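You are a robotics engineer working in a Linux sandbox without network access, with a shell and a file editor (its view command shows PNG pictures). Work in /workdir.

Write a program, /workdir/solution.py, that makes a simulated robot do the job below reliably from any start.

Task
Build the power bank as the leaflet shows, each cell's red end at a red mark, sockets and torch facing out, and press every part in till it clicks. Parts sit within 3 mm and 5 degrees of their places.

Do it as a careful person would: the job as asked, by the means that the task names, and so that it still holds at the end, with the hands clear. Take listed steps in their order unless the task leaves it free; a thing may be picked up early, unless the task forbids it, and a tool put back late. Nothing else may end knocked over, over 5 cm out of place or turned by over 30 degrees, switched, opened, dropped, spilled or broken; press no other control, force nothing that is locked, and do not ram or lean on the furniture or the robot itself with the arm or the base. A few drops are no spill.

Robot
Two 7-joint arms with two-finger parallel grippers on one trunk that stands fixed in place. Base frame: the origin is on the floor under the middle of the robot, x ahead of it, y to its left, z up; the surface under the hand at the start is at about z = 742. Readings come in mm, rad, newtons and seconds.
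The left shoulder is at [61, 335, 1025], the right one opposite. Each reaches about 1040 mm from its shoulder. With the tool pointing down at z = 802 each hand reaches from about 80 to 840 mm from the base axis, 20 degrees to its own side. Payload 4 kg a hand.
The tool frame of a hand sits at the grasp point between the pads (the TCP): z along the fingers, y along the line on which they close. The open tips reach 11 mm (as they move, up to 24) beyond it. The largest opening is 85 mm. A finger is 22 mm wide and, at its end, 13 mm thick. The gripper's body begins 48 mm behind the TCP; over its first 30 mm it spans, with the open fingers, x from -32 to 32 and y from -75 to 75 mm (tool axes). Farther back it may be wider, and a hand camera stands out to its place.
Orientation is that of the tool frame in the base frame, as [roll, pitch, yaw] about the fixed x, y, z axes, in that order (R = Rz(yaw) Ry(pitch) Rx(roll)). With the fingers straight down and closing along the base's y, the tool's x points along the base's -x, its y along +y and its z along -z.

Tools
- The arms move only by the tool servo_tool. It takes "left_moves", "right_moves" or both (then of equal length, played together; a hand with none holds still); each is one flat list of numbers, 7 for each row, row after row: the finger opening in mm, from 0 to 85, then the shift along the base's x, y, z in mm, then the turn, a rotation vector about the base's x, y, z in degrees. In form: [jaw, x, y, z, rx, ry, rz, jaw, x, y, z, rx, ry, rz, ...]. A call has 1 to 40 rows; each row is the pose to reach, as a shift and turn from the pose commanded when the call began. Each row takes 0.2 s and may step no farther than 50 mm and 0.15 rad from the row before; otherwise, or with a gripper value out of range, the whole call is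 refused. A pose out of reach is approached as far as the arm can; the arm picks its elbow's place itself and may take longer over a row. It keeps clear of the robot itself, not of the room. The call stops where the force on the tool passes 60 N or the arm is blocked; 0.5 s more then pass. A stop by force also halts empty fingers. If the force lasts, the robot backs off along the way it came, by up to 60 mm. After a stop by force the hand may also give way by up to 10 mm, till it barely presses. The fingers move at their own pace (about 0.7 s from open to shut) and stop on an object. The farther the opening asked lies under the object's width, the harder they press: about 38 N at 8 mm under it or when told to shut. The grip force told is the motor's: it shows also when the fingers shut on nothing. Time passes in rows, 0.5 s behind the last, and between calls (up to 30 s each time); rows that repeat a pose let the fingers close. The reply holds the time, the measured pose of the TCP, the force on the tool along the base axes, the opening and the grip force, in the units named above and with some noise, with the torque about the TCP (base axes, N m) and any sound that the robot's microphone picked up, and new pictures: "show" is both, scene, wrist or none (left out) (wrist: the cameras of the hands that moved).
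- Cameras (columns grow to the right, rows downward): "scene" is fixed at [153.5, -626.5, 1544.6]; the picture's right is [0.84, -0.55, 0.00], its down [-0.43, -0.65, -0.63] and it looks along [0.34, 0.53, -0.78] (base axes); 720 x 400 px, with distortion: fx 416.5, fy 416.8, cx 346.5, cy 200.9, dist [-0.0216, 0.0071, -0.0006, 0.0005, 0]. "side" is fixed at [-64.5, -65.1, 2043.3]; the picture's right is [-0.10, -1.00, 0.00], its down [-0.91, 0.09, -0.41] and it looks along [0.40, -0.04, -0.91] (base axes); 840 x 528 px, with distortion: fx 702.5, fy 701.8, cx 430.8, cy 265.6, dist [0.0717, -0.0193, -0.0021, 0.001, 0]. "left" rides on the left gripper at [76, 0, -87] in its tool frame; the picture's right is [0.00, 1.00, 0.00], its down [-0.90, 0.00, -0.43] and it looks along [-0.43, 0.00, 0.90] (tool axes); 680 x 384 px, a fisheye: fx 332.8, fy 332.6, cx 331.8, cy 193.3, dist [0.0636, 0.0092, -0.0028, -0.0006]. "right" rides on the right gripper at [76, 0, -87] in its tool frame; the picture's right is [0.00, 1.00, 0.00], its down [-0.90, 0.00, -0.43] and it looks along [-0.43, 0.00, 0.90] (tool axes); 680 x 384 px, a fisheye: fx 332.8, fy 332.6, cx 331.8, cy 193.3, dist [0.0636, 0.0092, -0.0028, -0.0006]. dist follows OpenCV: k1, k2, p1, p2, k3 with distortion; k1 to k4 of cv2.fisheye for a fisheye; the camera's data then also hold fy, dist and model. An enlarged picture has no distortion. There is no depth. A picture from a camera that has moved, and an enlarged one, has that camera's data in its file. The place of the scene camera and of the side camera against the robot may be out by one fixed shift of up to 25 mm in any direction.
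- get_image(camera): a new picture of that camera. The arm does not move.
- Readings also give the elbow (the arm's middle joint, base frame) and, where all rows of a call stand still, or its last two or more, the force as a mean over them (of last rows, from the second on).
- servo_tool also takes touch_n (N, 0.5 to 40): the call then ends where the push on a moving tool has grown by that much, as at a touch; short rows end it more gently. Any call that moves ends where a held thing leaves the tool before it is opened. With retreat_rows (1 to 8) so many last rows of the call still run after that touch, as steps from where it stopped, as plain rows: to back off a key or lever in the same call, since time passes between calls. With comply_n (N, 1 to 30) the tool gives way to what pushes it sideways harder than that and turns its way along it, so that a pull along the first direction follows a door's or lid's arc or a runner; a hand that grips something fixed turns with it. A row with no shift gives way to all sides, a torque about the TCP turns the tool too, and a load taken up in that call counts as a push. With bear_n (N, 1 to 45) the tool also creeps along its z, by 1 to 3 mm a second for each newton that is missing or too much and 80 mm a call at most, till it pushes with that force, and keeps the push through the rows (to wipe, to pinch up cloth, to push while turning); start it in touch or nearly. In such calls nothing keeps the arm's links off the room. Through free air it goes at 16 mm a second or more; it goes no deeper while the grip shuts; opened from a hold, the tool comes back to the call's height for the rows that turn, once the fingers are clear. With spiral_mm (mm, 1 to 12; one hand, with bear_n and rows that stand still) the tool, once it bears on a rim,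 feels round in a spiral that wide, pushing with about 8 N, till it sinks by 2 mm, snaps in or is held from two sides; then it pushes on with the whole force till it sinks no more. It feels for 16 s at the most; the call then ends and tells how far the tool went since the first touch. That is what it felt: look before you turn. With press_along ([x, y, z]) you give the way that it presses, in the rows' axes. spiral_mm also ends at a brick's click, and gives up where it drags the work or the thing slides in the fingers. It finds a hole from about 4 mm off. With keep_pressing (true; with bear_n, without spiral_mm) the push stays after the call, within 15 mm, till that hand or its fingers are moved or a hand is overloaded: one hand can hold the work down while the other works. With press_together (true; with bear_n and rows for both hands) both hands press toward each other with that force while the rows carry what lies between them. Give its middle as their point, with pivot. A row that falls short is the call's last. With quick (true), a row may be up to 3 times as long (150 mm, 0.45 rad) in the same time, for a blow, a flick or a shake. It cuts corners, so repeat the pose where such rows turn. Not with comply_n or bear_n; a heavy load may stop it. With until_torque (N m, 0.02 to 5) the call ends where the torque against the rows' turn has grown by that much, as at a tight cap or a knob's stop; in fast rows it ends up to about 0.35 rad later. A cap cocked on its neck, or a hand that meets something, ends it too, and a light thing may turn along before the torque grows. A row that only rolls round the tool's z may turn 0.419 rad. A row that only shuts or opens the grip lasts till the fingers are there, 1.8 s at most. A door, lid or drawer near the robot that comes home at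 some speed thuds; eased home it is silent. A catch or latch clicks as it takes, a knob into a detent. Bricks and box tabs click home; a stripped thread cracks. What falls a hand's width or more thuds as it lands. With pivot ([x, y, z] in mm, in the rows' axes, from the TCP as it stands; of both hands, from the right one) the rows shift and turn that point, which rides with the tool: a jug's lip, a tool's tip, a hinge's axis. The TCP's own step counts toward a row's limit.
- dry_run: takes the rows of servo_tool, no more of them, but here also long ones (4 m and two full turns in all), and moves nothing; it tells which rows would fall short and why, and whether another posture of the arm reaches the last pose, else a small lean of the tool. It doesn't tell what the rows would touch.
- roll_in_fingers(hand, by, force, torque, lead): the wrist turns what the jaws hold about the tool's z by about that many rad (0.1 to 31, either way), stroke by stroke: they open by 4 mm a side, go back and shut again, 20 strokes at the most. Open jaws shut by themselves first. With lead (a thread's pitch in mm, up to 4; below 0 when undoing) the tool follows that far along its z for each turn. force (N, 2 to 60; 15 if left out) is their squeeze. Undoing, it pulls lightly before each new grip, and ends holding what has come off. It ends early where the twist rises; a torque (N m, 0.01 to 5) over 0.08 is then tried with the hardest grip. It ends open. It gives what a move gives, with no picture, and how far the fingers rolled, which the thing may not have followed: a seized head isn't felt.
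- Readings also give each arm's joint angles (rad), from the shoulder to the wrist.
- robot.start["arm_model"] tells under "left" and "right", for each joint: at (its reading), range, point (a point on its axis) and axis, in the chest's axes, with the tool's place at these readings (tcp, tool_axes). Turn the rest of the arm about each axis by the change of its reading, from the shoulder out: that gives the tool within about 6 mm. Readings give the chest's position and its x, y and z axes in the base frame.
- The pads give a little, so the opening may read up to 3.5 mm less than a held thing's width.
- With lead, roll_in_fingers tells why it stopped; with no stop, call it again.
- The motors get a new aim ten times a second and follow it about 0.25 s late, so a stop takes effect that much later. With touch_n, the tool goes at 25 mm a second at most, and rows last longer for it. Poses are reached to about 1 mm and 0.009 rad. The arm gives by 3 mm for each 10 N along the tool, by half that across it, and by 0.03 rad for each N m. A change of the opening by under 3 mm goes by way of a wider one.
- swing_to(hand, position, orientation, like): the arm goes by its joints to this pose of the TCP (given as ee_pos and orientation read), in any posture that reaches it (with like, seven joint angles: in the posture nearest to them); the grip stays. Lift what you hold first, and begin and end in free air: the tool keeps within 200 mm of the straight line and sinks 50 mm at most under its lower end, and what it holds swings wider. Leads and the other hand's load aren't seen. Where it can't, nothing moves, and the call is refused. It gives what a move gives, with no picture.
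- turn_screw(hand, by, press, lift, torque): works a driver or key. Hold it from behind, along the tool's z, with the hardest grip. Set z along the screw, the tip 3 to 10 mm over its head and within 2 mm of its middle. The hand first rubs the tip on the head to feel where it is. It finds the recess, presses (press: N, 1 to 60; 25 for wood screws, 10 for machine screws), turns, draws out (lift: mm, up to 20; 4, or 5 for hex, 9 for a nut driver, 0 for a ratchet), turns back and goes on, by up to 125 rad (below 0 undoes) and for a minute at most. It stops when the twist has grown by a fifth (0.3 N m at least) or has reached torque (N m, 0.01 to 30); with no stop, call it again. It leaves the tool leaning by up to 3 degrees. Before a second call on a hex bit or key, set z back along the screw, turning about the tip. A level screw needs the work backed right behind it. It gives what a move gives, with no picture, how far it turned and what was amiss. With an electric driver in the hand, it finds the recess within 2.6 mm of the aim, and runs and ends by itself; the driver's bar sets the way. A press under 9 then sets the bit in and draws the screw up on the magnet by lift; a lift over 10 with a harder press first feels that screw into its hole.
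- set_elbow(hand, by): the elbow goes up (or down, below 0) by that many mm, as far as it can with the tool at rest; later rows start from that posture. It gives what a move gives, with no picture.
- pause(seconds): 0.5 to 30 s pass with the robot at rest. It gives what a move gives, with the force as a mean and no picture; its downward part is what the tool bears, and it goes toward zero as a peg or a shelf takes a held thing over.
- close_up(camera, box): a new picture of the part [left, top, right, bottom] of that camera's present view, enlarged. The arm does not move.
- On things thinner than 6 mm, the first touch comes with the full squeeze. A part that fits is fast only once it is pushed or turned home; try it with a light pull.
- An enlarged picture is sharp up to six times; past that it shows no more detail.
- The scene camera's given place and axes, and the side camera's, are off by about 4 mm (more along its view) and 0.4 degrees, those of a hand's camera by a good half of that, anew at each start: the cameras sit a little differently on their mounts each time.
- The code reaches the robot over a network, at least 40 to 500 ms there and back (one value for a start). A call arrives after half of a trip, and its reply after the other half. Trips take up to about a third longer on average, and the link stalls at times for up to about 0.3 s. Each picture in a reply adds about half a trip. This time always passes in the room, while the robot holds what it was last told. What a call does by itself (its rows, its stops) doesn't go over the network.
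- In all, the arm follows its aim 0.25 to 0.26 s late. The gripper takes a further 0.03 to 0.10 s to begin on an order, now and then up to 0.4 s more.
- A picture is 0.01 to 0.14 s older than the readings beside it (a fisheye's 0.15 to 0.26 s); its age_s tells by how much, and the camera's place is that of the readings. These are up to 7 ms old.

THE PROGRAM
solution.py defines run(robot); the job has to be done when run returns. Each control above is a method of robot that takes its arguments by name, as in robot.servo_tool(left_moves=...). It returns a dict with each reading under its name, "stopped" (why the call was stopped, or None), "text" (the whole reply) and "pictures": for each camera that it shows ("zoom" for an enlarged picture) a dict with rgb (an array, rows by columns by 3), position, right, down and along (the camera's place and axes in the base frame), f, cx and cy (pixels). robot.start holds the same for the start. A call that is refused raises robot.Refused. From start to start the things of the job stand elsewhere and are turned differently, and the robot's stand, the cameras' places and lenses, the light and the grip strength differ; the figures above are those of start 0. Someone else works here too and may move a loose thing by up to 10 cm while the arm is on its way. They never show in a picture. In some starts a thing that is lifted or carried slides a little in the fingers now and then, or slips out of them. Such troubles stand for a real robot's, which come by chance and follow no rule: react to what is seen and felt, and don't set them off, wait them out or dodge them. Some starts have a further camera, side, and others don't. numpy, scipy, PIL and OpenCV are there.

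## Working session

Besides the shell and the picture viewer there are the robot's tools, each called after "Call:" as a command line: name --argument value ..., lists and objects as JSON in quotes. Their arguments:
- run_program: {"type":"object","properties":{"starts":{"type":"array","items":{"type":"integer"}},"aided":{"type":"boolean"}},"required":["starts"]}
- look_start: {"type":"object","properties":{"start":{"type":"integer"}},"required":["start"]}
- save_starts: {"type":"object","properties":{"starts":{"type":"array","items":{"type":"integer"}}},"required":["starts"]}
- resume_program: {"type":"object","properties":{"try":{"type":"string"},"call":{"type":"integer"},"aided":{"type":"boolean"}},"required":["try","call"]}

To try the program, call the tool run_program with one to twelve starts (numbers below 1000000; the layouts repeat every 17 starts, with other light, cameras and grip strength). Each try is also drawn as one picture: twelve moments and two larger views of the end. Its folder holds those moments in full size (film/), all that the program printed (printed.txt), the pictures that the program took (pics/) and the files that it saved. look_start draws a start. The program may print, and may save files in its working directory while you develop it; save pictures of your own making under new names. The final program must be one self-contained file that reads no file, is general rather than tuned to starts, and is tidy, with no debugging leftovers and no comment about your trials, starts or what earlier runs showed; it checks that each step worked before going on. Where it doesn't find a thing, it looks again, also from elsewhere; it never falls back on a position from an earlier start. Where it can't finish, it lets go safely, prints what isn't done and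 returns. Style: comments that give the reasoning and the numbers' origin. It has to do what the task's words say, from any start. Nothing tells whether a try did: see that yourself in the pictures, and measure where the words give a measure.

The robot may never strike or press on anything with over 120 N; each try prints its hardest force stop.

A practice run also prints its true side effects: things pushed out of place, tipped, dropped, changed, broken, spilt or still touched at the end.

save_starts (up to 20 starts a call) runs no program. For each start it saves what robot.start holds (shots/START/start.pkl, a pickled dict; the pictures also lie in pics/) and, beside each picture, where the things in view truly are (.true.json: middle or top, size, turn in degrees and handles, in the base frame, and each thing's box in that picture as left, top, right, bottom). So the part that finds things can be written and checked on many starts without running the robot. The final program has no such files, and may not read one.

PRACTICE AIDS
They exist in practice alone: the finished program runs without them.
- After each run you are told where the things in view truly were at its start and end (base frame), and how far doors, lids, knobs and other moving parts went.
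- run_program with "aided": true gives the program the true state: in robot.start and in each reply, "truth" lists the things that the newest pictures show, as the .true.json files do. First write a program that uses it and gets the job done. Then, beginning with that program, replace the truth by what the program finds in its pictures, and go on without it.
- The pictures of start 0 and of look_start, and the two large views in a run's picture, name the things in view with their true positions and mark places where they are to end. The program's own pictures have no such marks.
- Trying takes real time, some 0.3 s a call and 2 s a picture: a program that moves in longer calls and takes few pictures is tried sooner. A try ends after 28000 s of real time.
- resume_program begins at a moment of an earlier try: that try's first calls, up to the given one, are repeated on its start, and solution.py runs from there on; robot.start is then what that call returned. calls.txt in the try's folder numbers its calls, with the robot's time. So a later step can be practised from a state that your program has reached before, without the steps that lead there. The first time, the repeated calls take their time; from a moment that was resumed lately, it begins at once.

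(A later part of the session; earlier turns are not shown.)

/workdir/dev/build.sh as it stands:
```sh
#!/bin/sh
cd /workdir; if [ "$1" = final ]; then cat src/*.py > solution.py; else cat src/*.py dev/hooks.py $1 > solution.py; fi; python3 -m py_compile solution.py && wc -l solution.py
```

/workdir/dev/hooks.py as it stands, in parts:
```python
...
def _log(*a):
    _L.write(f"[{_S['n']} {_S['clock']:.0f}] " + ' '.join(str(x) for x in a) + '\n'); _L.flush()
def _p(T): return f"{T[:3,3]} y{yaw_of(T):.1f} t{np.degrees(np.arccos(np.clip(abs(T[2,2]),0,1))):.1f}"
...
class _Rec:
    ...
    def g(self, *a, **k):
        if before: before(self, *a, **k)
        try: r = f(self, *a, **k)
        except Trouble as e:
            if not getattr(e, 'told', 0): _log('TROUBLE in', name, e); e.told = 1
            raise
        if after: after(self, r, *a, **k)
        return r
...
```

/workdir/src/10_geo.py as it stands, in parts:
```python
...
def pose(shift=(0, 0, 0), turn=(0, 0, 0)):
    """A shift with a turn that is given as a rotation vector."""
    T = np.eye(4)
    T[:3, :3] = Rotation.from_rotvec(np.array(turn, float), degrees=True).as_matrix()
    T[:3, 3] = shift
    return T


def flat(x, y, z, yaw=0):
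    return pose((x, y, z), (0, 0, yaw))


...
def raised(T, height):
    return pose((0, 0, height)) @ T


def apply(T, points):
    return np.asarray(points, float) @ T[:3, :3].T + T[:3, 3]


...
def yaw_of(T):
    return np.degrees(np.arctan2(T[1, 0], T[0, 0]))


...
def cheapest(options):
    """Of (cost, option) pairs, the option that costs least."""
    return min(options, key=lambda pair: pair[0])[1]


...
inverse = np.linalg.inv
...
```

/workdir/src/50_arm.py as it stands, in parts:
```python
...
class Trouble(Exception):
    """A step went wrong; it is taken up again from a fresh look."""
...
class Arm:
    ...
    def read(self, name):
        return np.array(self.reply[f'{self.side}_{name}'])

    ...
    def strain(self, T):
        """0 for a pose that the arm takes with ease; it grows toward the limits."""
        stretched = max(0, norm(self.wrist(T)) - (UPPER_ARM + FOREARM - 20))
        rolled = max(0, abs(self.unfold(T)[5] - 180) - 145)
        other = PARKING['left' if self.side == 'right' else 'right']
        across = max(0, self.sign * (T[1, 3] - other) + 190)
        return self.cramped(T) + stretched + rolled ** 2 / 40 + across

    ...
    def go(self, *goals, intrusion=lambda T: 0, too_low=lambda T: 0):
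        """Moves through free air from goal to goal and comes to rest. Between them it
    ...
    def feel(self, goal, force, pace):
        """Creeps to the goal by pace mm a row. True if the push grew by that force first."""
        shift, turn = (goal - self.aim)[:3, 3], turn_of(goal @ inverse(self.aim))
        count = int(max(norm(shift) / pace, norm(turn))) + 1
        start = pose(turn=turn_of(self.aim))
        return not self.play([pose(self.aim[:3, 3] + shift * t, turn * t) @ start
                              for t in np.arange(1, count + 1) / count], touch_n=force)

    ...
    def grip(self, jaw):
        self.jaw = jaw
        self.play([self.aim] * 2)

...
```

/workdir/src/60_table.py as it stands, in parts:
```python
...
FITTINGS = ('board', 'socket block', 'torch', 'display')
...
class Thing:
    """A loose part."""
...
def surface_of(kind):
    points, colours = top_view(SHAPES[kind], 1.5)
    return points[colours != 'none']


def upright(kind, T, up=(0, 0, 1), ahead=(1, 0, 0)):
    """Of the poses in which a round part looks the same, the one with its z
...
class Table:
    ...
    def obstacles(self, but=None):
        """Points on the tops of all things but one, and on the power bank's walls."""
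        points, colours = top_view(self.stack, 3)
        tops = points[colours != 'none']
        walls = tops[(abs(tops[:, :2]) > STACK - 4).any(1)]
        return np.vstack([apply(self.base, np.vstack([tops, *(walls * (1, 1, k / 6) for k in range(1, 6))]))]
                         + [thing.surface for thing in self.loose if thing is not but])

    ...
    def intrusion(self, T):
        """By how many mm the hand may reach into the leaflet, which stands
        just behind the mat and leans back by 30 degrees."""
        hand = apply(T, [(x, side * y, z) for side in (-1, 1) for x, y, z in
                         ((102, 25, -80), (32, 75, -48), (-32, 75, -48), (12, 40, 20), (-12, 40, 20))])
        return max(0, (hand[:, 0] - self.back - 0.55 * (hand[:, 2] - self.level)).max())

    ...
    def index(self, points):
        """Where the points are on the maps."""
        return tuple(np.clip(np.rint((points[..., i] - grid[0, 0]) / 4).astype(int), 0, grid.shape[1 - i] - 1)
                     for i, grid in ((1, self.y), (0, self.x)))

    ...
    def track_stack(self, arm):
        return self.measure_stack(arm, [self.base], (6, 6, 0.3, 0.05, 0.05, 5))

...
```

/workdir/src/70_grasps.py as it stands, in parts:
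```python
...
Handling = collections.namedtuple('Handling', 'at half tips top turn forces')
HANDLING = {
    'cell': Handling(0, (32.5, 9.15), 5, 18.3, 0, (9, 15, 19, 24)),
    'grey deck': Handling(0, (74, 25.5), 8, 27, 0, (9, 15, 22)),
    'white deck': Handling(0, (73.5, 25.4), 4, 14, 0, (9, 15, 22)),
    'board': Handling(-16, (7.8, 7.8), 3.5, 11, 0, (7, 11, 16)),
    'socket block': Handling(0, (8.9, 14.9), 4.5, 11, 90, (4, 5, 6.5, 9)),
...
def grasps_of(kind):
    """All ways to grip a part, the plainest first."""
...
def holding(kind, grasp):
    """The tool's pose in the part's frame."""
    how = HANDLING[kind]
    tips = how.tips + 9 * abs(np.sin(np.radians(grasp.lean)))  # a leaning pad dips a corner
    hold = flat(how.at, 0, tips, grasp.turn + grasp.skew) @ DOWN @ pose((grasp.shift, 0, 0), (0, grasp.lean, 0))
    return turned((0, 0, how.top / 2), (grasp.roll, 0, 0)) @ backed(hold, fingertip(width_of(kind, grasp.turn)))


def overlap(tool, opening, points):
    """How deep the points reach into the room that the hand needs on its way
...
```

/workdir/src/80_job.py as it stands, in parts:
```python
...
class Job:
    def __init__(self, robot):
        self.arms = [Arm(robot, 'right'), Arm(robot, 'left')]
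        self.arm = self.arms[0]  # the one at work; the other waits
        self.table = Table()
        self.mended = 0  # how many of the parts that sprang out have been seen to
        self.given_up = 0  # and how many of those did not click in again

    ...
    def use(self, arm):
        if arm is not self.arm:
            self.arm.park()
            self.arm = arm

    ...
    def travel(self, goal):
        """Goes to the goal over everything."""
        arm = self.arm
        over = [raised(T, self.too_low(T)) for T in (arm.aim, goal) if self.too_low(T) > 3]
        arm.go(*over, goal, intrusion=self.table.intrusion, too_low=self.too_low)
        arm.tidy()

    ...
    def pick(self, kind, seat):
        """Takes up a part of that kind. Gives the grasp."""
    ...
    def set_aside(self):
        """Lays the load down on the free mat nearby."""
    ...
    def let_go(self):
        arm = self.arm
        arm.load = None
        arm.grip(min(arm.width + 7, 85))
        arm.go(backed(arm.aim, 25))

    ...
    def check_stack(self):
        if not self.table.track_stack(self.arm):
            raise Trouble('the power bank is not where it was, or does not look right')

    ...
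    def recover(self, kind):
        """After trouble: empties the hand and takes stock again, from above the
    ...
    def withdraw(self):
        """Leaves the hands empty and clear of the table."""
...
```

Call:
run_program --starts '[248,249,250,251,252,253,254,255,256,257,258,259]'

```text
start 248: the program ran to its end; ended at 1299 s after 740 calls; force stops 0; side effects: none; picture: runs/033_start248/film.png
truly, at the start (base frame, mm): blue bottom shell middle [326.0, 0.0, 751.0], turned -94.0 degrees; green cell middle [229.0, 314.0, 751.0], turned 91.0 degrees; green cell middle [330.0, 260.0, 755.0], turned 90.0 degrees; green cell middle [402.0, 286.0, 755.0], turned 84.0 degrees; green cell middle [491.0, 230.0, 751.0], turned -39.0 degrees; grey cell deck middle [407.0, 3.0, 756.0], turned -89.0 degrees; green cell middle [241.0, 18.0, 751.0], turned -11.0 degrees; green cell middle [305.0, 96.0, 751.0], turned 155.0 degrees; green cell middle [380.0, 170.0, 755.0], turned -90.0 degrees; green cell middle [430.0, 170.0, 755.0], turned 90.0 degrees; white board deck middle [538.0, 49.0, 751.0], turned -91.0 degrees; green charger board middle [315.0, -257.0, 747.0], turned 138.0 degrees; black socket block middle [462.0, -392.0, 745.0], turned 125.0 degrees; yellow torch middle [299.0, -144.0, 748.0], turned 17.0 degrees; charge display middle [299.0, -342.0, 747.0], turned -137.0 degrees; blue top shell middle [512.0, -184.0, 752.0], turned -102.0 degrees
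truly, at the end (base frame, mm): blue bottom shell middle [319.0, -2.0, 751.0], turned -93.0 degrees; green cell middle [328.0, -38.0, 776.0], turned -93.0 degrees; green cell middle [328.0, -38.0, 754.0], turned -93.0 degrees; green cell middle [332.0, 33.0, 776.0], turned -92.0 degrees; green cell middle [310.0, 34.0, 776.0], turned -93.0 degrees; grey cell deck middle [319.0, -2.0, 768.0], turned -93.0 degrees; green cell middle [332.0, 33.0, 754.0], turned -92.0 degrees; green cell middle [306.0, -36.0, 776.0], turned -93.0 degrees; green cell middle [310.0, 34.0, 754.0], turned -93.0 degrees; green cell middle [306.0, -36.0, 754.0], turned -93.0 degrees; white board deck middle [319.0, -2.0, 786.0], turned -93.0 degrees; green charger board middle [319.0, -2.0, 794.0], turned -93.0 degrees; black socket block middle [322.0, 57.0, 794.0], turned -94.0 degrees; yellow torch middle [316.0, -62.0, 795.0], turned -93.0 degrees; charge display middle [318.0, -20.0, 799.0], turned -93.0 degrees; blue top shell middle [319.0, -2.0, 799.0], turned -93.0 degrees
The power bank is built.

start 249: the program ran to its end; ended at 1453 s after 708 calls; force stops 0; side effects: none; picture: runs/033_start249/film.png
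truly, at the start (base frame, mm): blue bottom shell middle [392.0, 18.0, 751.0], turned 159.0 degrees; green cell middle [354.0, 315.0, 755.0], turned -15.0 degrees; green cell middle [428.0, 267.0, 755.0], turned 87.0 degrees; green cell middle [496.0, 274.0, 757.0], turned 120.0 degrees; green cell middle [625.0, 149.0, 751.0], turned -154.0 degrees; grey cell deck middle [510.0, -10.0, 756.0], turned -90.0 degrees; green cell middle [343.0, 163.0, 755.0], turned -133.0 degrees; green cell middle [415.0, 188.0, 758.0], turned -110.0 degrees; green cell middle [474.0, 175.0, 755.0], turned -93.0 degrees; green cell middle [585.0, 123.0, 751.0], turned 110.0 degrees; white board deck middle [620.0, -117.0, 751.0], turned 96.0 degrees; green charger board middle [370.0, -116.0, 747.0], turned -90.0 degrees; black socket block middle [656.0, 49.0, 747.0], turned 63.0 degrees; yellow torch middle [376.0, -287.0, 748.0], turned 86.0 degrees; charge display middle [353.0, -427.0, 745.0], turned -68.0 degrees; blue top shell middle [458.0, -283.0, 752.0], turned 68.0 degrees
truly, at the end (base frame, mm): blue bottom shell middle [397.0, 26.0, 751.0], turned 159.0 degrees; green cell middle [360.0, 28.0, 776.0], turned 159.0 degrees; green cell middle [368.0, 49.0, 754.0], turned 159.0 degrees; green cell middle [434.0, 24.0, 776.0], turned 160.0 degrees; green cell middle [426.0, 3.0, 776.0], turned 159.0 degrees; grey cell deck middle [397.0, 26.0, 768.0], turned 159.0 degrees; green cell middle [434.0, 24.0, 754.0], turned 159.0 degrees; green cell middle [426.0, 3.0, 754.0], turned 159.0 degrees; green cell middle [360.0, 28.0, 754.0], turned 160.0 degrees; green cell middle [368.0, 49.0, 776.0], turned 159.0 degrees; white board deck middle [397.0, 26.0, 786.0],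 turned 160.0 degrees; green charger board middle [397.0, 26.0, 794.0], turned 160.0 degrees; black socket block middle [452.0, 6.0, 794.0], turned 160.0 degrees; yellow torch middle [341.0, 47.0, 795.0], turned 158.0 degrees; charge display middle [380.0, 32.0, 799.0], turned 159.0 degrees; blue top shell middle [397.0, 26.0, 799.0], turned 160.0 degrees
Again, as the torch is not where it was
The power bank is built.

start 250: the program ran to its end; ended at 1328 s after 727 calls; force stops 0; side effects: none; picture: runs/033_start250/film.png
truly, at the start (base frame, mm): blue bottom shell middle [406.0, 23.0, 751.0], turned -75.0 degrees; green cell middle [397.0, 347.0, 755.0], turned 96.0 degrees; green cell middle [424.0, 363.0, 755.0], turned 85.0 degrees; green cell middle [473.0, 359.0, 755.0], turned 84.0 degrees; green cell middle [603.0, 253.0, 751.0], turned -88.0 degrees; grey cell deck middle [518.0, 73.0, 756.0], turned -98.0 degrees; green cell middle [375.0, 140.0, 751.0], turned -18.0 degrees; green cell middle [437.0, 230.0, 755.0], turned 78.0 degrees; green cell middle [465.0, 269.0, 755.0], turned -96.0 degrees; green cell middle [587.0, 215.0, 751.0], turned 108.0 degrees; white board deck middle [634.0, 81.0, 751.0], turned -104.0 degrees; green charger board middle [562.0, -312.0, 747.0], turned -64.0 degrees; black socket block middle [443.0, -111.0, 747.0], turned 173.0 degrees; yellow torch middle [373.0, -184.0, 748.0], turned -64.0 degrees; charge display middle [389.0, -233.0, 747.0], turned -10.0 degrees; blue top shell middle [591.0, -179.0, 752.0], turned -54.0 degrees
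truly, at the end (base frame, mm): blue bottom shell middle [398.0, 20.0, 751.0], turned -75.0 degrees; green cell middle [418.0, -11.0, 776.0], turned -75.0 degrees; green cell middle [397.0, -17.0, 776.0], turned -75.0 degrees; green cell middle [400.0, 57.0, 754.0], turned -74.0 degrees; green cell middle [378.0, 52.0, 776.0], turned -75.0 degrees; grey cell deck middle [398.0, 20.0, 768.0], turned -75.0 degrees; green cell middle [378.0, 52.0, 754.0], turned -76.0 degrees; green cell middle [396.0, -17.0, 754.0], turned -76.0 degrees; green cell middle [418.0, -11.0, 754.0], turned -75.0 degrees; green cell middle [400.0, 57.0, 776.0], turned -74.0 degrees; white board deck middle [398.0, 20.0, 786.0], turned -75.0 degrees; green charger board middle [398.0, 20.0, 794.0], turned -75.0 degrees; yellow torch middle [414.0, -38.0, 795.0], turned -75.0 degrees; charge display middle [403.0, 3.0, 799.0], turned -75.0 degrees; blue top shell middle [398.0, 20.0, 799.0], turned -75.0 degrees; orange button middle [390.0, 49.0, 809.0], turned 66.0 degrees
Again, as the cell is not where it was
The power bank is built.

start 251: the program ran to its end; ended at 1337 s after 703 calls; force stops 0; side effects: none; picture: runs/033_start251/film.png
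truly, at the start (base frame, mm): blue bottom shell middle [324.0, -35.0, 751.0], turned 10.0 degrees; green cell middle [347.0, 275.0, 755.0], turned -85.0 degrees; green cell middle [397.0, 279.0, 755.0], turned 95.0 degrees; green cell middle [458.0, 284.0, 758.0], turned 26.0 degrees; green cell middle [606.0, 149.0, 751.0], turned -104.0 degrees; grey cell deck middle [445.0, -17.0, 756.0], turned -89.0 degrees; green cell middle [291.0, 186.0, 751.0], turned 90.0 degrees; green cell middle [384.0, 156.0, 755.0], turned 95.0 degrees; green cell middle [501.0, 215.0, 758.0], turned -16.0 degrees; green cell middle [513.0, 98.0, 751.0], turned 155.0 degrees; white board deck middle [595.0, 12.0, 751.0], turned -91.0 degrees; green charger board middle [482.0, -245.0, 747.0], turned 178.0 degrees; black socket block middle [371.0, -319.0, 747.0], turned -137.0 degrees; yellow torch middle [317.0, -138.0, 748.0], turned 55.0 degrees; charge display middle [383.0, -372.0, 746.0], turned 136.0 degrees; blue top shell middle [541.0, -163.0, 752.0], turned -172.0 degrees
truly, at the end (base frame, mm): blue bottom shell middle [326.0, -45.0, 751.0], turned 10.0 degrees; green cell middle [359.0, -28.0, 754.0], turned 10.0 degrees; green cell middle [289.0, -40.0, 776.0], turned 9.0 degrees; green cell middle [293.0, -62.0, 776.0], turned 10.0 degrees; green cell middle [359.0, -28.0, 776.0], turned 9.0 degrees; grey cell deck middle [326.0, -45.0, 768.0], turned 10.0 degrees; green cell middle [363.0, -50.0, 754.0], turned 10.0 degrees; green cell middle [289.0, -40.0, 754.0], turned 9.0 degrees; green cell middle [363.0, -50.0, 776.0], turned 10.0 degrees; green cell middle [293.0, -62.0, 754.0], turned 10.0 degrees; white board deck middle [326.0, -45.0, 786.0], turned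 10.0 degrees; green charger board middle [326.0, -45.0, 794.0], turned 10.0 degrees; black socket block middle [268.0, -56.0, 794.0], turned 10.0 degrees; yellow torch middle [385.0, -34.0, 795.0], turned 9.0 degrees; charge display middle [344.0, -42.0, 799.0], turned 10.0 degrees; blue top shell middle [326.0, -45.0, 799.0], turned 10.0 degrees
The power bank is built.

start 252: the program ran to its end; ended at 1448 s after 826 calls; force stops 0; side effects: none; picture: runs/033_start252/film.png
truly, at the start (base frame, mm): blue bottom shell middle [397.0, -97.0, 751.0], turned -95.0 degrees; green cell middle [334.0, 234.0, 753.0], turned 164.0 degrees; green cell middle [466.0, 322.0, 749.0], turned 6.0 degrees; green cell middle [480.0, 210.0, 755.0], turned 90.0 degrees; green cell middle [552.0, 265.0, 754.0], turned -136.0 degrees; grey cell deck middle [664.0, 135.0, 756.0], turned -104.0 degrees; green cell middle [346.0, 134.0, 754.0], turned 57.0 degrees; green cell middle [430.0, 120.0, 755.0], turned -90.0 degrees; green cell middle [480.0, 120.0, 755.0], turned -90.0 degrees; green cell middle [597.0, 59.0, 751.0], turned 52.0 degrees; white board deck middle [635.0, -67.0, 751.0], turned -88.0 degrees; green charger board middle [597.0, -392.0, 747.0], turned 156.0 degrees; black socket block middle [439.0, 11.0, 747.0], turned -64.0 degrees; yellow torch middle [558.0, -122.0, 748.0], turned 170.0 degrees; charge display middle [553.0, -322.0, 747.0], turned 20.0 degrees; blue top shell middle [417.0, -268.0, 752.0], turned 177.0 degrees
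truly, at the end (base frame, mm): blue bottom shell middle [388.0, -98.0, 751.0], turned -94.0 degrees; green cell middle [396.0, -134.0, 776.0], turned -95.0 degrees; green cell middle [380.0, -61.0, 776.0], turned -94.0 degrees; green cell middle [396.0, -134.0, 754.0], turned -94.0 degrees; green cell middle [374.0, -132.0, 776.0], turned -94.0 degrees; grey cell deck middle [388.0, -98.0, 768.0], turned -94.0 degrees; green cell middle [402.0, -63.0, 776.0], turned -95.0 degrees; green cell middle [380.0, -61.0, 754.0], turned -95.0 degrees; green cell middle [402.0, -63.0, 754.0], turned -95.0 degrees; green cell middle [374.0, -132.0, 754.0], turned -94.0 degrees; white board deck middle [388.0, -98.0, 786.0], turned -95.0 degrees; green charger board middle [388.0, -98.0, 794.0], turned -95.0 degrees; black socket block middle [393.0, -39.0, 794.0], turned -95.0 degrees; yellow torch middle [383.0, -157.0, 795.0], turned -94.0 degrees; charge display middle [386.0, -116.0, 799.0], turned -95.0 degrees; blue top shell middle [388.0, -98.0, 799.0], turned -95.0 degrees
Again, as the part slipped out of the fingers
Again, as the left arm was stopped on its way
Again, as the part slipped out of the fingers
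The power bank is built.

start 253: the program ran to its end; ended at 1361 s after 757 calls; force stops 0; side effects: none; picture: runs/033_start253/film.png
truly, at the start (base frame, mm): blue bottom shell middle [440.0, 8.0, 751.0], turned 91.0 degrees; green cell middle [304.0, 270.0, 756.0], turned -142.0 degrees; green cell middle [377.0, 277.0, 755.0], turned 95.0 degrees; green cell middle [426.0, 281.0, 755.0], turned 95.0 degrees; green cell middle [476.0, 286.0, 755.0], turned -85.0 degrees; grey cell deck middle [566.0, -36.0, 756.0], turned 0.0 degrees; green cell middle [296.0, 44.0, 751.0], turned -14.0 degrees; green cell middle [385.0, 187.0, 755.0], turned -85.0 degrees; green cell middle [434.0, 192.0, 755.0], turned -85.0 degrees; green cell middle [499.0, 139.0, 754.0], turned -79.0 degrees; white board deck middle [572.0, 109.0, 751.0], turned -101.0 degrees; green charger board middle [308.0, -130.0, 747.0], turned -120.0 degrees; black socket block middle [367.0, -40.0, 747.0], turned 102.0 degrees; yellow torch middle [475.0, -179.0, 748.0], turned 171.0 degrees; charge display middle [312.0, -226.0, 747.0], turned 158.0 degrees; blue top shell middle [439.0, -328.0, 752.0], turned -150.0 degrees
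truly, at the end (base frame, mm): blue bottom shell middle [449.0, 6.0, 751.0], turned 92.0 degrees; green cell middle [436.0, 41.0, 776.0], turned 92.0 degrees; green cell middle [462.0, -29.0, 776.0], turned 92.0 degrees; green cell middle [439.0, -30.0, 776.0], turned 92.0 degrees; green cell middle [459.0, 42.0, 776.0], turned 93.0 degrees; grey cell deck middle [449.0, 6.0, 768.0], turned 92.0 degrees; green cell middle [461.0, -29.0, 754.0], turned 92.0 degrees; green cell middle [439.0, -30.0, 754.0], turned 92.0 degrees; green cell middle [437.0, 41.0, 754.0], turned 93.0 degrees; green cell middle [459.0, 42.0, 754.0], turned 92.0 degrees; white board deck middle [449.0, 6.0, 786.0], turned 93.0 degrees; green charger board middle [449.0, 6.0, 794.0], turned 92.0 degrees; black socket block middle [452.0, -53.0, 794.0], turned 93.0 degrees; yellow torch middle [446.0, 66.0, 795.0], turned 93.0 degrees; charge display middle [448.0, 24.0, 799.0], turned 92.0 degrees; blue top shell middle [449.0, 6.0, 799.0], turned 93.0 degrees
Again, as the grey deck is not where it was
The power bank is built.

start 254: the program ran to its end; ended at 1431 s after 780 calls; force stops 0; side effects: none; picture: runs/033_start254/film.png
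truly, at the start (base frame, mm): blue bottom shell middle [482.0, -27.0, 751.0], turned 5.0 degrees; green cell middle [332.0, 207.0, 751.0], turned -102.0 degrees; green cell middle [430.0, 210.0, 755.0], turned 90.0 degrees; green cell middle [480.0, 210.0, 755.0], turned 90.0 degrees; green cell middle [572.0, 167.0, 754.0], turned 152.0 degrees; grey cell deck middle [625.0, -311.0, 756.0], turned 91.0 degrees; green cell middle [399.0, 83.0, 755.0], turned 178.0 degrees; green cell middle [468.0, 32.0, 751.0], turned -5.0 degrees; green cell middle [480.0, 120.0, 755.0], turned -90.0 degrees; green cell middle [564.0, 116.0, 755.0], turned -172.0 degrees; white board deck middle [613.0, -30.0, 751.0], turned -101.0 degrees; green charger board middle [354.0, -5.0, 747.0], turned 66.0 degrees; black socket block middle [386.0, -439.0, 745.0], turned -2.0 degrees; yellow torch middle [428.0, -316.0, 748.0], turned 110.0 degrees; charge display middle [456.0, -112.0, 747.0], turned 102.0 degrees; blue top shell middle [531.0, -320.0, 752.0], turned -99.0 degrees
truly, at the end (base frame, mm): blue bottom shell middle [483.0, -36.0, 751.0], turned 5.0 degrees; green cell middle [517.0, -22.0, 754.0], turned 5.0 degrees; green cell middle [519.0, -44.0, 776.0], turned 4.0 degrees; green cell middle [448.0, -50.0, 776.0], turned 4.0 degrees; green cell middle [517.0, -22.0, 776.0], turned 5.0 degrees; grey cell deck middle [483.0, -36.0, 768.0], turned 5.0 degrees; green cell middle [448.0, -50.0, 754.0], turned 4.0 degrees; green cell middle [519.0, -44.0, 754.0], turned 4.0 degrees; green cell middle [446.0, -28.0, 754.0], turned 5.0 degrees; green cell middle [446.0, -28.0, 776.0], turned 6.0 degrees; white board deck middle [483.0, -36.0, 786.0], turned 5.0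 degrees; green charger board middle [483.0, -36.0, 794.0], turned 4.0 degrees; black socket block middle [424.0, -41.0, 794.0], turned 5.0 degrees; yellow torch middle [542.0, -31.0, 795.0], turned 5.0 degrees; charge display middle [501.0, -34.0, 799.0], turned 4.0 degrees; blue top shell middle [483.0, -36.0, 799.0], turned 5.0 degrees
The power bank is built.

start 255: the program ran to its end; ended at 1430 s after 767 calls; force stops 0; side effects: none; picture: runs/033_start255/film.png
truly, at the start (base frame, mm): blue bottom shell middle [385.0, -175.0, 751.0], turned -150.0 degrees; green cell middle [398.0, 325.0, 749.0], turned -3.0 degrees; green cell middle [467.0, 191.0, 755.0], turned 77.0 degrees; green cell middle [522.0, 180.0, 758.0], turned 148.0 degrees; green cell middle [629.0, 131.0, 751.0], turned -114.0 degrees; grey cell deck middle [510.0, -110.0, 756.0], turned -90.0 degrees; green cell middle [365.0, 139.0, 757.0], turned -28.0 degrees; green cell middle [424.0, 111.0, 755.0], turned -103.0 degrees; green cell middle [473.0, 100.0, 755.0], turned -103.0 degrees; green cell middle [521.0, 88.0, 755.0], turned 77.0 degrees; white board deck middle [596.0, -122.0, 751.0], turned -89.0 degrees; green charger board middle [392.0, -451.0, 747.0], turned -134.0 degrees; black socket block middle [482.0, -447.0, 747.0], turned 51.0 degrees; yellow torch middle [502.0, -214.0, 748.0], turned -10.0 degrees; charge display middle [338.0, -269.0, 747.0], turned -103.0 degrees; blue top shell middle [493.0, -336.0, 752.0], turned 158.0 degrees
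truly, at the end (base frame, mm): blue bottom shell middle [380.0, -167.0, 751.0], turned -150.0 degrees; green cell middle [406.0, -139.0, 776.0], turned -149.0 degrees; green cell middle [355.0, -194.0, 776.0], turned -150.0 degrees; green cell middle [344.0, -175.0, 776.0], turned -150.0 degrees; green cell middle [417.0, -158.0, 776.0], turned -149.0 degrees; grey cell deck middle [380.0, -167.0, 768.0], turned -150.0 degrees; green cell middle [417.0, -158.0, 754.0], turned -149.0 degrees; green cell middle [344.0, -175.0, 754.0], turned -150.0 degrees; green cell middle [406.0, -139.0, 754.0], turned -150.0 degrees; green cell middle [355.0, -194.0, 754.0], turned -150.0 degrees; white board deck middle [380.0, -167.0, 786.0], turned -150.0 degrees; green charger board middle [380.0, -167.0, 794.0], turned -150.0 degrees; black socket block middle [432.0, -137.0, 794.0], turned -149.0 degrees; yellow torch middle [329.0, -197.0, 795.0], turned -150.0 degrees; charge display middle [365.0, -176.0, 799.0], turned -149.0 degrees; blue top shell middle [380.0, -167.0, 799.0], turned -150.0 degrees
The power bank is built.

start 256: the program ran to its end; ended at 1481 s after 762 calls; force stops 0; side effects: none; picture: runs/033_start256/film.png
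truly, at the start (base frame, mm): blue bottom shell middle [339.0, -66.0, 751.0], turned -90.0 degrees; green cell middle [301.0, 210.0, 755.0], turned 1.0 degrees; green cell middle [327.0, 354.0, 749.0], turned 20.0 degrees; green cell middle [463.0, 221.0, 758.0], turned -129.0 degrees; green cell middle [566.0, 196.0, 751.0], turned -43.0 degrees; grey cell deck middle [452.0, -63.0, 756.0], turned -88.0 degrees; green cell middle [309.0, 50.0, 751.0], turned -11.0 degrees; green cell middle [380.0, 120.0, 755.0], turned -90.0 degrees; green cell middle [437.0, 92.0, 757.0], turned 69.0 degrees; green cell middle [579.0, 109.0, 751.0], turned 5.0 degrees; white board deck middle [558.0, 3.0, 751.0], turned 88.0 degrees; green charger board middle [414.0, -253.0, 747.0], turned 138.0 degrees; black socket block middle [564.0, -349.0, 747.0], turned 161.0 degrees; yellow torch middle [533.0, -133.0, 748.0], turned -99.0 degrees; charge display middle [320.0, -192.0, 747.0], turned -83.0 degrees; blue top shell middle [455.0, -400.0, 752.0], turned -130.0 degrees
truly, at the end (base frame, mm): blue bottom shell middle [333.0, -69.0, 751.0], turned -89.0 degrees; green cell middle [322.0, -104.0, 776.0], turned -88.0 degrees; green cell middle [321.0, -33.0, 776.0], turned -89.0 degrees; green cell middle [344.0, -104.0, 754.0], turned -89.0 degrees; green cell middle [344.0, -104.0, 776.0], turned -89.0 degrees; grey cell deck middle [333.0, -69.0, 768.0], turned -89.0 degrees; green cell middle [322.0, -104.0, 754.0], turned -89.0 degrees; green cell middle [343.0, -33.0, 754.0], turned -89.0 degrees; green cell middle [321.0, -33.0, 754.0], turned -89.0 degrees; green cell middle [343.0, -33.0, 776.0], turned -89.0 degrees; white board deck middle [333.0, -69.0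, 786.0], turned -89.0 degrees; green charger board middle [333.0, -69.0, 794.0], turned -89.0 degrees; black socket block middle [332.0, -10.0, 794.0], turned -89.0 degrees; yellow torch middle [334.0, -129.0, 795.0], turned -89.0 degrees; charge display middle [333.0, -87.0, 799.0], turned -89.0 degrees; blue top shell middle [333.0, -69.0, 799.0], turned -89.0 degrees
The power bank is built.

start 257: the program ran to its end; ended at 1778 s after 822 calls; force stops 0; side effects: none; picture: runs/033_start257/film.png
truly, at the start (base frame, mm): blue bottom shell middle [347.0, -56.0, 751.0], turned 88.0 degrees; green cell middle [373.0, 185.0, 755.0], turned -89.0 degrees; green cell middle [423.0, 186.0, 755.0], turned 91.0 degrees; green cell middle [350.0, 319.0, 749.0], turned 129.0 degrees; green cell middle [529.0, 245.0, 754.0], turned 47.0 degrees; grey cell deck middle [466.0, -86.0, 756.0], turned 90.0 degrees; green cell middle [375.0, 95.0, 755.0], turned -89.0 degrees; green cell middle [425.0, 96.0, 755.0], turned -89.0 degrees; green cell middle [514.0, 11.0, 751.0], turned 22.0 degrees; green cell middle [640.0, 169.0, 751.0], turned -24.0 degrees; white board deck middle [603.0, 28.0, 751.0], turned -91.0 degrees; green charger board middle [600.0, -198.0, 747.0], turned 47.0 degrees; black socket block middle [404.0, -75.0, 747.0], turned 15.0 degrees; yellow torch middle [467.0, -200.0, 748.0], turned 99.0 degrees; charge display middle [364.0, -299.0, 747.0], turned -122.0 degrees; blue top shell middle [514.0, -299.0, 752.0], turned 14.0 degrees
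truly, at the end (base frame, mm): blue bottom shell middle [357.0, -56.0, 751.0], turned 87.0 degrees; green cell middle [344.0, -91.0, 754.0], turned 86.0 degrees; green cell middle [366.0, -92.0, 776.0], turned 87.0 degrees; green cell middle [348.0, -20.0, 754.0], turned 88.0 degrees; green cell middle [370.0, -21.0, 754.0], turned 87.0 degrees; grey cell deck middle [357.0, -56.0, 768.0], turned 87.0 degrees; green cell middle [344.0, -91.0, 776.0], turned 88.0 degrees; green cell middle [370.0, -21.0, 776.0], turned 87.0 degrees; green cell middle [366.0, -92.0, 754.0], turned 87.0 degrees; green cell middle [348.0, -20.0, 776.0], turned 88.0 degrees; white board deck middle [357.0, -56.0, 786.0], turned 87.0 degrees; green charger board middle [357.0, -56.0, 794.0], turned 87.0 degrees; black socket block middle [354.0, -115.0, 794.0], turned 87.0 degrees; yellow torch middle [360.0, 4.0, 795.0], turned 86.0 degrees; charge display middle [358.0, -38.0, 799.0], turned 87.0 degrees; blue top shell middle [357.0, -56.0, 799.0], turned 87.0 degrees
Again, as the part slipped out of the fingers
Again, as the part slipped out of the fingers
Again, as the part slipped out of the fingers
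Again, as the part slipped out of the fingers
Again, as the part slipped out of the fingers
The power bank is built.

start 258: the program ran to its end; ended at 1430 s after 808 calls; force stops 0; side effects: none; picture: runs/033_start258/film.png
truly, at the start (base frame, mm): blue bottom shell middle [350.0, 23.0, 751.0], turned -98.0 degrees; green cell middle [330.0, 296.0, 755.0], turned -97.0 degrees; green cell middle [380.0, 290.0, 755.0], turned 83.0 degrees; green cell middle [444.0, 276.0, 758.0], turned 127.0 degrees; green cell middle [567.0, 181.0, 751.0], turned 32.0 degrees; grey cell deck middle [457.0, -2.0, 756.0], turned -111.0 degrees; green cell middle [319.0, 207.0, 755.0], turned -97.0 degrees; green cell middle [387.0, 180.0, 755.0], turned 58.0 degrees; green cell middle [443.0, 113.0, 751.0], turned -4.0 degrees; green cell middle [467.0, 187.0, 755.0], turned 83.0 degrees; white board deck middle [568.0, 28.0, 751.0], turned -91.0 degrees; green charger board middle [340.0, -303.0, 747.0], turned 9.0 degrees; black socket block middle [275.0, 90.0, 747.0], turned 127.0 degrees; yellow torch middle [409.0, -111.0, 748.0], turned 26.0 degrees; charge display middle [417.0, -248.0, 747.0], turned -151.0 degrees; blue top shell middle [641.0, -240.0, 751.0], turned 39.0 degrees
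truly, at the end (base frame, mm): blue bottom shell middle [344.0, 21.0, 751.0], turned -96.0 degrees; green cell middle [351.0, -15.0, 776.0], turned -97.0 degrees; green cell middle [359.0, 55.0, 776.0], turned -95.0 degrees; green cell middle [329.0, -13.0, 776.0], turned -97.0 degrees; green cell middle [351.0, -15.0, 754.0], turned -95.0 degrees; grey cell deck middle [344.0, 21.0, 768.0], turned -96.0 degrees; green cell middle [359.0, 55.0, 754.0], turned -97.0 degrees; green cell middle [337.0, 57.0, 754.0], turned -97.0 degrees; green cell middle [329.0, -13.0, 754.0], turned -97.0 degrees; green cell middle [336.0, 57.0, 776.0], turned -97.0 degrees; white board deck middle [344.0, 21.0, 786.0], turned -96.0 degrees; green charger board middle [344.0, 21.0, 794.0], turned -96.0 degrees; black socket block middle [350.0, 80.0, 794.0], turned -97.0 degrees; yellow torch middle [337.0, -39.0, 795.0], turned -95.0 degrees; charge display middle [342.0, 3.0, 799.0], turned -96.0 degrees; blue top shell middle [344.0, 21.0, 799.0], turned -96.0 degrees
Again, as the part slipped out of the fingers
The power bank is built.

start 259: the program ran to its end; ended at 1582 s after 824 calls; force stops 0; side effects: none; picture: runs/033_start259/film.png
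truly, at the start (base frame, mm): blue bottom shell middle [251.0, -150.0, 751.0], turned -81.0 degrees; green cell middle [241.0, 236.0, 753.0], turned 134.0 degrees; green cell middle [371.0, 404.0, 749.0], turned 138.0 degrees; green cell middle [394.0, 275.0, 755.0], turned 84.0 degrees; green cell middle [465.0, 312.0, 755.0], turned 163.0 degrees; grey cell deck middle [421.0, -7.0, 756.0], turned -92.0 degrees; green cell middle [259.0, 152.0, 755.0], turned -117.0 degrees; green cell middle [335.0, 191.0, 755.0], turned -96.0 degrees; green cell middle [384.0, 185.0, 755.0], turned -96.0 degrees; green cell middle [417.0, 128.0, 754.0], turned -91.0 degrees; white board deck middle [527.0, 11.0, 751.0], turned -87.0 degrees; green charger board middle [328.0, -319.0, 747.0], turned 103.0 degrees; black socket block middle [467.0, -388.0, 745.0], turned 113.0 degrees; yellow torch middle [325.0, -126.0, 748.0], turned 40.0 degrees; charge display middle [345.0, -18.0, 747.0], turned 59.0 degrees; blue top shell middle [437.0, -209.0, 752.0], turned 65.0 degrees
truly, at the end (base frame, mm): blue bottom shell middle [242.0, -155.0, 751.0], turned -81.0 degrees; green cell middle [259.0, -188.0, 776.0], turned -80.0 degrees; green cell middle [247.0, -118.0, 776.0], turned -81.0 degrees; green cell middle [237.0, -192.0, 776.0], turned -81.0 degrees; grey cell deck middle [242.0, -155.0, 768.0], turned -80.0 degrees; green cell middle [237.0, -192.0, 754.0], turned -81.0 degrees; green cell middle [225.0, -122.0, 776.0], turned -81.0 degrees; green cell middle [225.0, -122.0, 754.0], turned -81.0 degrees; green cell middle [247.0, -118.0, 754.0], turned -81.0 degrees; white board deck middle [242.0, -155.0, 786.0], turned -80.0 degrees; green charger board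 middle [242.0, -155.0, 794.0], turned -81.0 degrees; black socket block middle [232.0, -97.0, 794.0], turned -80.0 degrees; yellow torch middle [252.0, -214.0, 795.0], turned -80.0 degrees; charge display middle [245.0, -173.0, 799.0], turned -81.0 degrees; blue top shell middle [242.0, -155.0, 799.0], turned -81.0 degrees; orange button middle [237.0, -125.0, 809.0], turned -160.0 degrees
Again, as the part slipped out of the fingers
Again, as the left arm was stopped on its way
Again, as the part slipped out of the fingers
Again, as the fingers met something beside the cell
The power bank is built.
```

```bash
cd /workdir; for d in runs/033*; do echo $d snaps $(grep -c "HEARD.*snap" $d/trace.txt) pops $(grep -c "HEARD.*pop" $d/trace.txt) other $(grep HEARD $d/trace.txt | grep -v "snap\|pop" | cut -d']' -f2 | tr '\n' ';'); done; for s in 252 259; do echo == $s; n=$(grep -n "stopped on its way" runs/033_start$s/trace.txt | head -1 | cut -d: -f1); sed -n "$((n-9)),$((n+8))p" runs/033_start$s/trace.txt | cut -c1-210; done; n=$(grep -n "met something beside" runs/033_start259/trace.txt | head -1 | cut -d: -f1); echo; sed -n "$((n-14)),$((n+12))p" runs/033_start259/trace.txt | cut -c1-170
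```

```text
runs/033_start248 snaps 16 pops 0 other
runs/033_start249 snaps 16 pops 0 other
runs/033_start250 snaps 16 pops 0 other
runs/033_start251 snaps 16 pops 0 other
runs/033_start252 snaps 16 pops 0 other
runs/033_start253 snaps 16 pops 0 other
runs/033_start254 snaps 16 pops 0 other
runs/033_start255 snaps 16 pops 0 other
runs/033_start256 snaps 16 pops 0 other
runs/033_start257 snaps 16 pops 0 other
runs/033_start258 snaps 16 pops 0 other
runs/033_start259 snaps 16 pops 0 other
== 252
[221 396]    settle 1.2 n 0 [-0.22  0.04 -1.26] [-0.02  0.47 -0.22]
[224 398]    fit cell m0.97 e1.00 [345.87 135.04 743.06] y56.6 t5.6 d [0.55 0.36 0.61] [-0.   -0.39  0.01] pic [224]
[224 398]    fit cell m0.98 e1.00 [345.69 134.48 742.06] y56.7 t5.1 d [-0.66 -0.16 -0.94] [0.   0.6  0.04] pic [224, 219]
[224 398]    settle 1 n 0 [ 0.07 -0.38 -0.83] [ 0.12  0.3  -0.22]
[225 401]    feel 4 free tool-goal [-0.88  0.26 -0.14] z 770.9 F [0.4 0.4 1.1]
[226 403]    grip 0 18.3 F [ 0.8 -0.3  2.8]
[227 404] TROUBLE in go the part slipped out of the fingers
[227 404] recover
[228 405]    STOPPED stopped in row 3 (left hand): the held thing left the tool; the commanded pose is now the measured one
[228 405] TROUBLE in go the left arm was stopped on its way
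[228 405] recover
[233 411]    fit stack m0.03 e0.94 [392.88 -96.51 741.13] y-93.0 t0.0 d [-0.17 -0.8   0.03] [-0.    0.   -0.07] pic [233]
[239 416]    fit cell m0.95 e0.95 [345.14 134.4  742.44] y56.2 t5.7 d [ 1.02 -0.73  1.34] [-0.   -5.71 -3.76] pic [239]
[239 416]    fit cell m0.14 e0.57 [338.97 125.2  741.37] y-123.8 t7.8 d [-1.37 -0.02  0.27] [-0.02  7.78 -3.73] pic [239]
[239 416]    fit cell m0.03 e0.13 [345.14 134.39 742.61] y-123.8 t5.0 d [-1.01  0.73  1.51] [-0.01  5.03 -3.78] pic [239]
[239 416]   scan - [] + [('cell', '[345.16 134.38 742.44] y56.2 t5.7')]
[243 428]    fit stack m0.93 e0.95 [393.07 -96.71 741.4 ] y-92.8 t0.0 d [ 0.03 -0.61  0.3 ] [ 0.   -0.01  0.07] pic [243]
[245 429]   scan - [] + []
== 259
[142 255]    settle 1.2 n 0 [ 0.16 -0.91 -0.16] [ 0.21  0.3  -0.18]
[145 257]    fit cell m0.96 e0.96 [334.77 190.52 744.85] y-96.0 t0.7 d [-0.22 -0.01 -0.87] [0.   1.99 0.  ] pic [145]
[145 257]    fit cell m0.98 e0.98 [334.85 191.09 744.05] y-96.0 t0.2 d [-0.58  0.02 -0.79] [0.   0.51 0.01] pic [145, 140]
[146 259]    settle 1 n 1 [-0.07 -0.18 -0.54] [ 0.34  0.29 -0.12]
[147 261]    feel 4 free tool-goal [ 0.34 -0.39 -0.94] z 772.2 F [-0.6 -0.5  0.8]
[148 263]    grip 0 18.6 F [-0.9  0.1  0.6]
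[149 265] TROUBLE in go the part slipped out of the fingers
[149 265] recover
[150 266]    STOPPED stopped in row 3 (left hand): the held thing left the tool; the commanded pose is now the measured one
[150 266] TROUBLE in go the left arm was stopped on its way
[150 266] recover
[156 273]    fit bottom shell m0.00 e0.00 [ 251.02 -149.99  741.91] y-80.8 t0.1 d [0. 0. 0.] [ 0.  0. -0.] pic [156]
[162 278]    fit cell m0.95 e0.95 [334.87 190.96 745.03] y-96.0 t0.8 d [-0.45 -1.23  3.13] [ 0.   -0.84  3.95] pic [162]
[162 278]    fit cell m0.14 e0.57 [336.01 201.86 745.06] y84.0 t3.1 d [-0.02  1.99  3.16] [0.   3.11 3.99] pic [162]
[162 278]    fit cell m0.03 e0.12 [335.1  193.03 745.54] y84.0 t0.2 d [2.52 1.36 3.64] [-0.   -0.19  3.97] pic [162]
[162 278]   scan - [] + [('cell', '[334.87 190.96 745.03] y-96.0 t0.8')]
[166 285]    fit bottom shell m0.99 e1.00 [ 251.48 -149.65  741.68] y-80.7 t0.1 d [-0.27  0.51 -0.22] [0.   0.01 0.01] pic [166]
[168 287]   scan - [] + []

[456 839]    fit stack m0.96 e0.98 [ 243.69 -152.79  741.85] y-79.2 t0.0 d [-0.51 -2.24 -0.05] [-0.   -0.01  1.37] pic [456]
[456 839] ===== cell (35.5, -11, 24.8) try 0 fast 7 7
[456 839] pick
[456 839]   plan left [  4.7 180.    0.    6.    5.   15.    0.    0. ] [241.39 234.95 742.61] y134.0 t3.9 ov 0.0 tool [ -9.  12. 323.]
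[459 852]    tidy 1 [  79.   15.   55.  138.  -22.   35. -122.] [  66.   12.   38.  138.  -14.   33. -132.] [  93.  216. 1430.]
[461 853]    fit cell m0.94 e0.99 [242.13 235.97 743.15] y134.3 t3.0 d [ 0.18 -1.25  0.56] [ 0.   -0.92  0.25] pic [461]
[461 853]   plan left [  4.7 180.    0.    6.    5.   15.    0.    0. ] [242.13 235.97 743.15] y134.3 t3.0 ov 0.0 tool [ -9.  12. 324.]
[463 857]    tidy 1 [  37.   20.   38.  137.  -31.   45. -107.] [  25.   19.   22.  136.  -25.   41. -115.] [ 185.  242. 1419.]
[464 860]    feel 5 free tool-goal [ 0.73 -0.27  0.07] z 799.4 F [-0.1 -0.3  0.5]
[464 860]    settle 1.2 n 0 [ 0.73 -0.27  0.07] [ 0.23  0.21 -0.26]
[467 862]    fit cell m0.82 e0.88 [241.57 236.19 743.32] y134.1 t2.8 d [0.54 0.25 0.19] [-0.   -0.19 -0.18] pic [467]
[467 862]    fit cell m0.89 e0.92 [242.09 235.76 743.03] y134.5 t3.9 d [-0.65 -0.08 -0.32] [0.   1.11 0.41] pic [467, 461]
[468 864]    settle 1 n 1 [ 0.13 -0.94  0.07] [-0.03  0.16 -0.2 ]
[469 867]    feel 4 touch tool-goal [-0.19  0.88  2.61] z 774.8 F [-0.9  0.8  0.9]
[469 867] TROUBLE in pick the fingers met something beside the cell
[469 867] recover
[474 874]    fit stack m0.00 e0.00 [ 243.69 -152.79  741.9 ] y-79.2 t0.0 d [0. 0. 0.] [ 0.  0. -0.] pic [474]
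[478 878]    fit stack m0.02 e0.05 [413.72 307.35 741.96] y168.3 t0.0 d [-3.31 -2.33  0.06] [ 0.   -0.    0.32] pic [478]
[478 878]    fit stack m0.00 e0.02 [432.62 298.71 741.81] y-17.0 t0.0 d [-1.61 -2.19 -0.09] [ 0.   -0.   -4.99] pic [478]
[478 878]    fit stack m0.01 e0.04 [420.91 302.16 741.9 ] y-16.8 t0.0 d [ 0.02 -1.25  0.  ] [ 0.   -0.   -4.83] pic [478]
[478 878]    fit stack m0.01 e0.04 [406.16 306.33 741.82] y-16.4 t0.0 d [-3.88 -0.24 -0.08] [-0.    0.   -4.44] pic [478]
[480 881]   scan - [] + []
[483 895]    tidy 1 [ 38.  23. -33. 104.  15.  57.  76.] [ 48.  21. -19. 105.   8.  56.  83.] [ 195.  237. 1412.]
[486 898]    fit stack m0.77 e0.79 [ 243.27 -153.35  742.28] y-79.2 t0.0 d [ 0.47 -0.51  0.38] [-0.   -0.01  0.02] pic [486]
[488 900]   scan - [] + []
[488 900] ===== cell (35.5, -11, 24.8) try 1 fast 7 7
[488 900] pick
```

```bash
cd /workdir && cp -r src dev/old/src033 && cat > dev/shuffle.py <<'E'


# practise: new layouts, made by moving the parts about before a fresh job begins
import zlib as _z
from scipy.spatial import cKDTree as _Tree
HANDLING['bottom shell'] = Handling(0, (74, 25.5), 5, 17, 0, ())
def _put(job, rng, box_):
    arm, table = job.arm, job.table; kind, load = arm.load
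    points = table.obstacles(); tree = _Tree(points[:, :2])
    mat = cv2.morphologyEx(table.mat.astype(np.uint8), cv2.MORPH_CLOSE, np.ones((17, 17))) > 0
    tight, edge, goal = rng.random() < .7, rng.random() < .25 and kind != 'bottom shell', None
    for i in range(6000):
        T = flat(rng.uniform(*box_[:2]), rng.uniform(*box_[2:]), table.level, rng.uniform(0, 360))
        P = apply(T, surface_of(kind)[::5]); gap = tree.query(P[:, :2])[0].min(); on = mat[table.index(P)]
        if gap < (15 if kind == 'bottom shell' else 9) or P[:, 0].min() < table.x[table.mat].min() + 5 or P[:, 0].max() > table.back - 5: continue
        if not on.all() and not (edge and T[1, 3] < -200): continue
        if i < 3000 and (on.all() if edge else tight and gap > 22): continue
        tool = T @ inverse(load)
        if arm.strain(tool) > 6 or table.intrusion(tool) > 0 or overlap(tool, arm.width + 7, points) > 1.5: continue
        goal = tool; break
    if goal is None: return job.set_aside()
    _log('PUT', kind, _p(T), 'gap', round(gap))
    job.travel(raised(goal, 32)); arm.feel(raised(goal, -8), force=3, pace=2.5)
    table.loose.append(Thing(kind, upright(kind, arm.tool @ load))); job.let_go()
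_prepare = Job.prepare
def _shuffled(job):
    _prepare(job); table = job.table; robot = job.arm.robot
    rng = np.random.default_rng(_z.crc32(robot.start['pictures']['scene']['rgb'].tobytes()))
    kinds = ['bottom shell'] + list(rng.permutation(['grey deck', 'white deck', 'top shell'])[:2]) + list(rng.permutation(FITTINGS + ('button',))[:4]) + ['cell'] * 2
    for kind in map(str, kinds):
        try:
            if kind == 'bottom shell':
                base = table.base; table.track_stack(job.arm)
                arm, hold = cheapest((a.strain(table.base @ holding(kind, g)) + g.effort + 3 * overlap(table.base @ holding(kind, g), 61, np.vstack([t.surface for t in table.loose])), (a, holding(kind, g)))
                                     for a in job.arms for g in grasps_of(kind) if not g.interim and not g.lean and g.gap == 6)
                job.use(arm); arm.jaw = 61; job.travel(raised(table.base @ hold, 110)); job.check_stack(); goal = table.base @ hold
                arm.go(raised(goal, 30)); arm.feel(goal, 4, 3); arm.grip(0)
                if arm.read('opening') < 45: raise Trouble('no shell')
                arm.load, arm.width = (kind, inverse(hold)), float(arm.read('opening')); arm.go(raised(arm.aim, 15))
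                table.base = flat(2000, 0, table.level)
                try: _put(job, rng, (250, 580, -280, 160))
                finally: table.base = base
                table.base = flat(*table.loose[-1].pose[:2, 3], table.level, yaw_of(table.loose.pop().pose))
            else:
                job.pick(kind, (0, 0, 30)); _put(job, rng, (220, 700, -470, 450))
        except Trouble as e:
            _log('shuffle trouble', e)
            try: job.recover(kind if kind != 'bottom shell' else 'cell')
            except Trouble: pass
    job.arm.jaw = 85; job.withdraw(); old = job.arms; job.__init__(robot)
    for a, b in zip(job.arms, old): a.reply, a.aim = b.reply, b.aim
    _log('SHUFFLED'); print('(shuffled)'); _prepare(job)
Job.prepare = _shuffled
E
dev/build.sh dev/shuffle.py
```

```text
1795 solution.py
```

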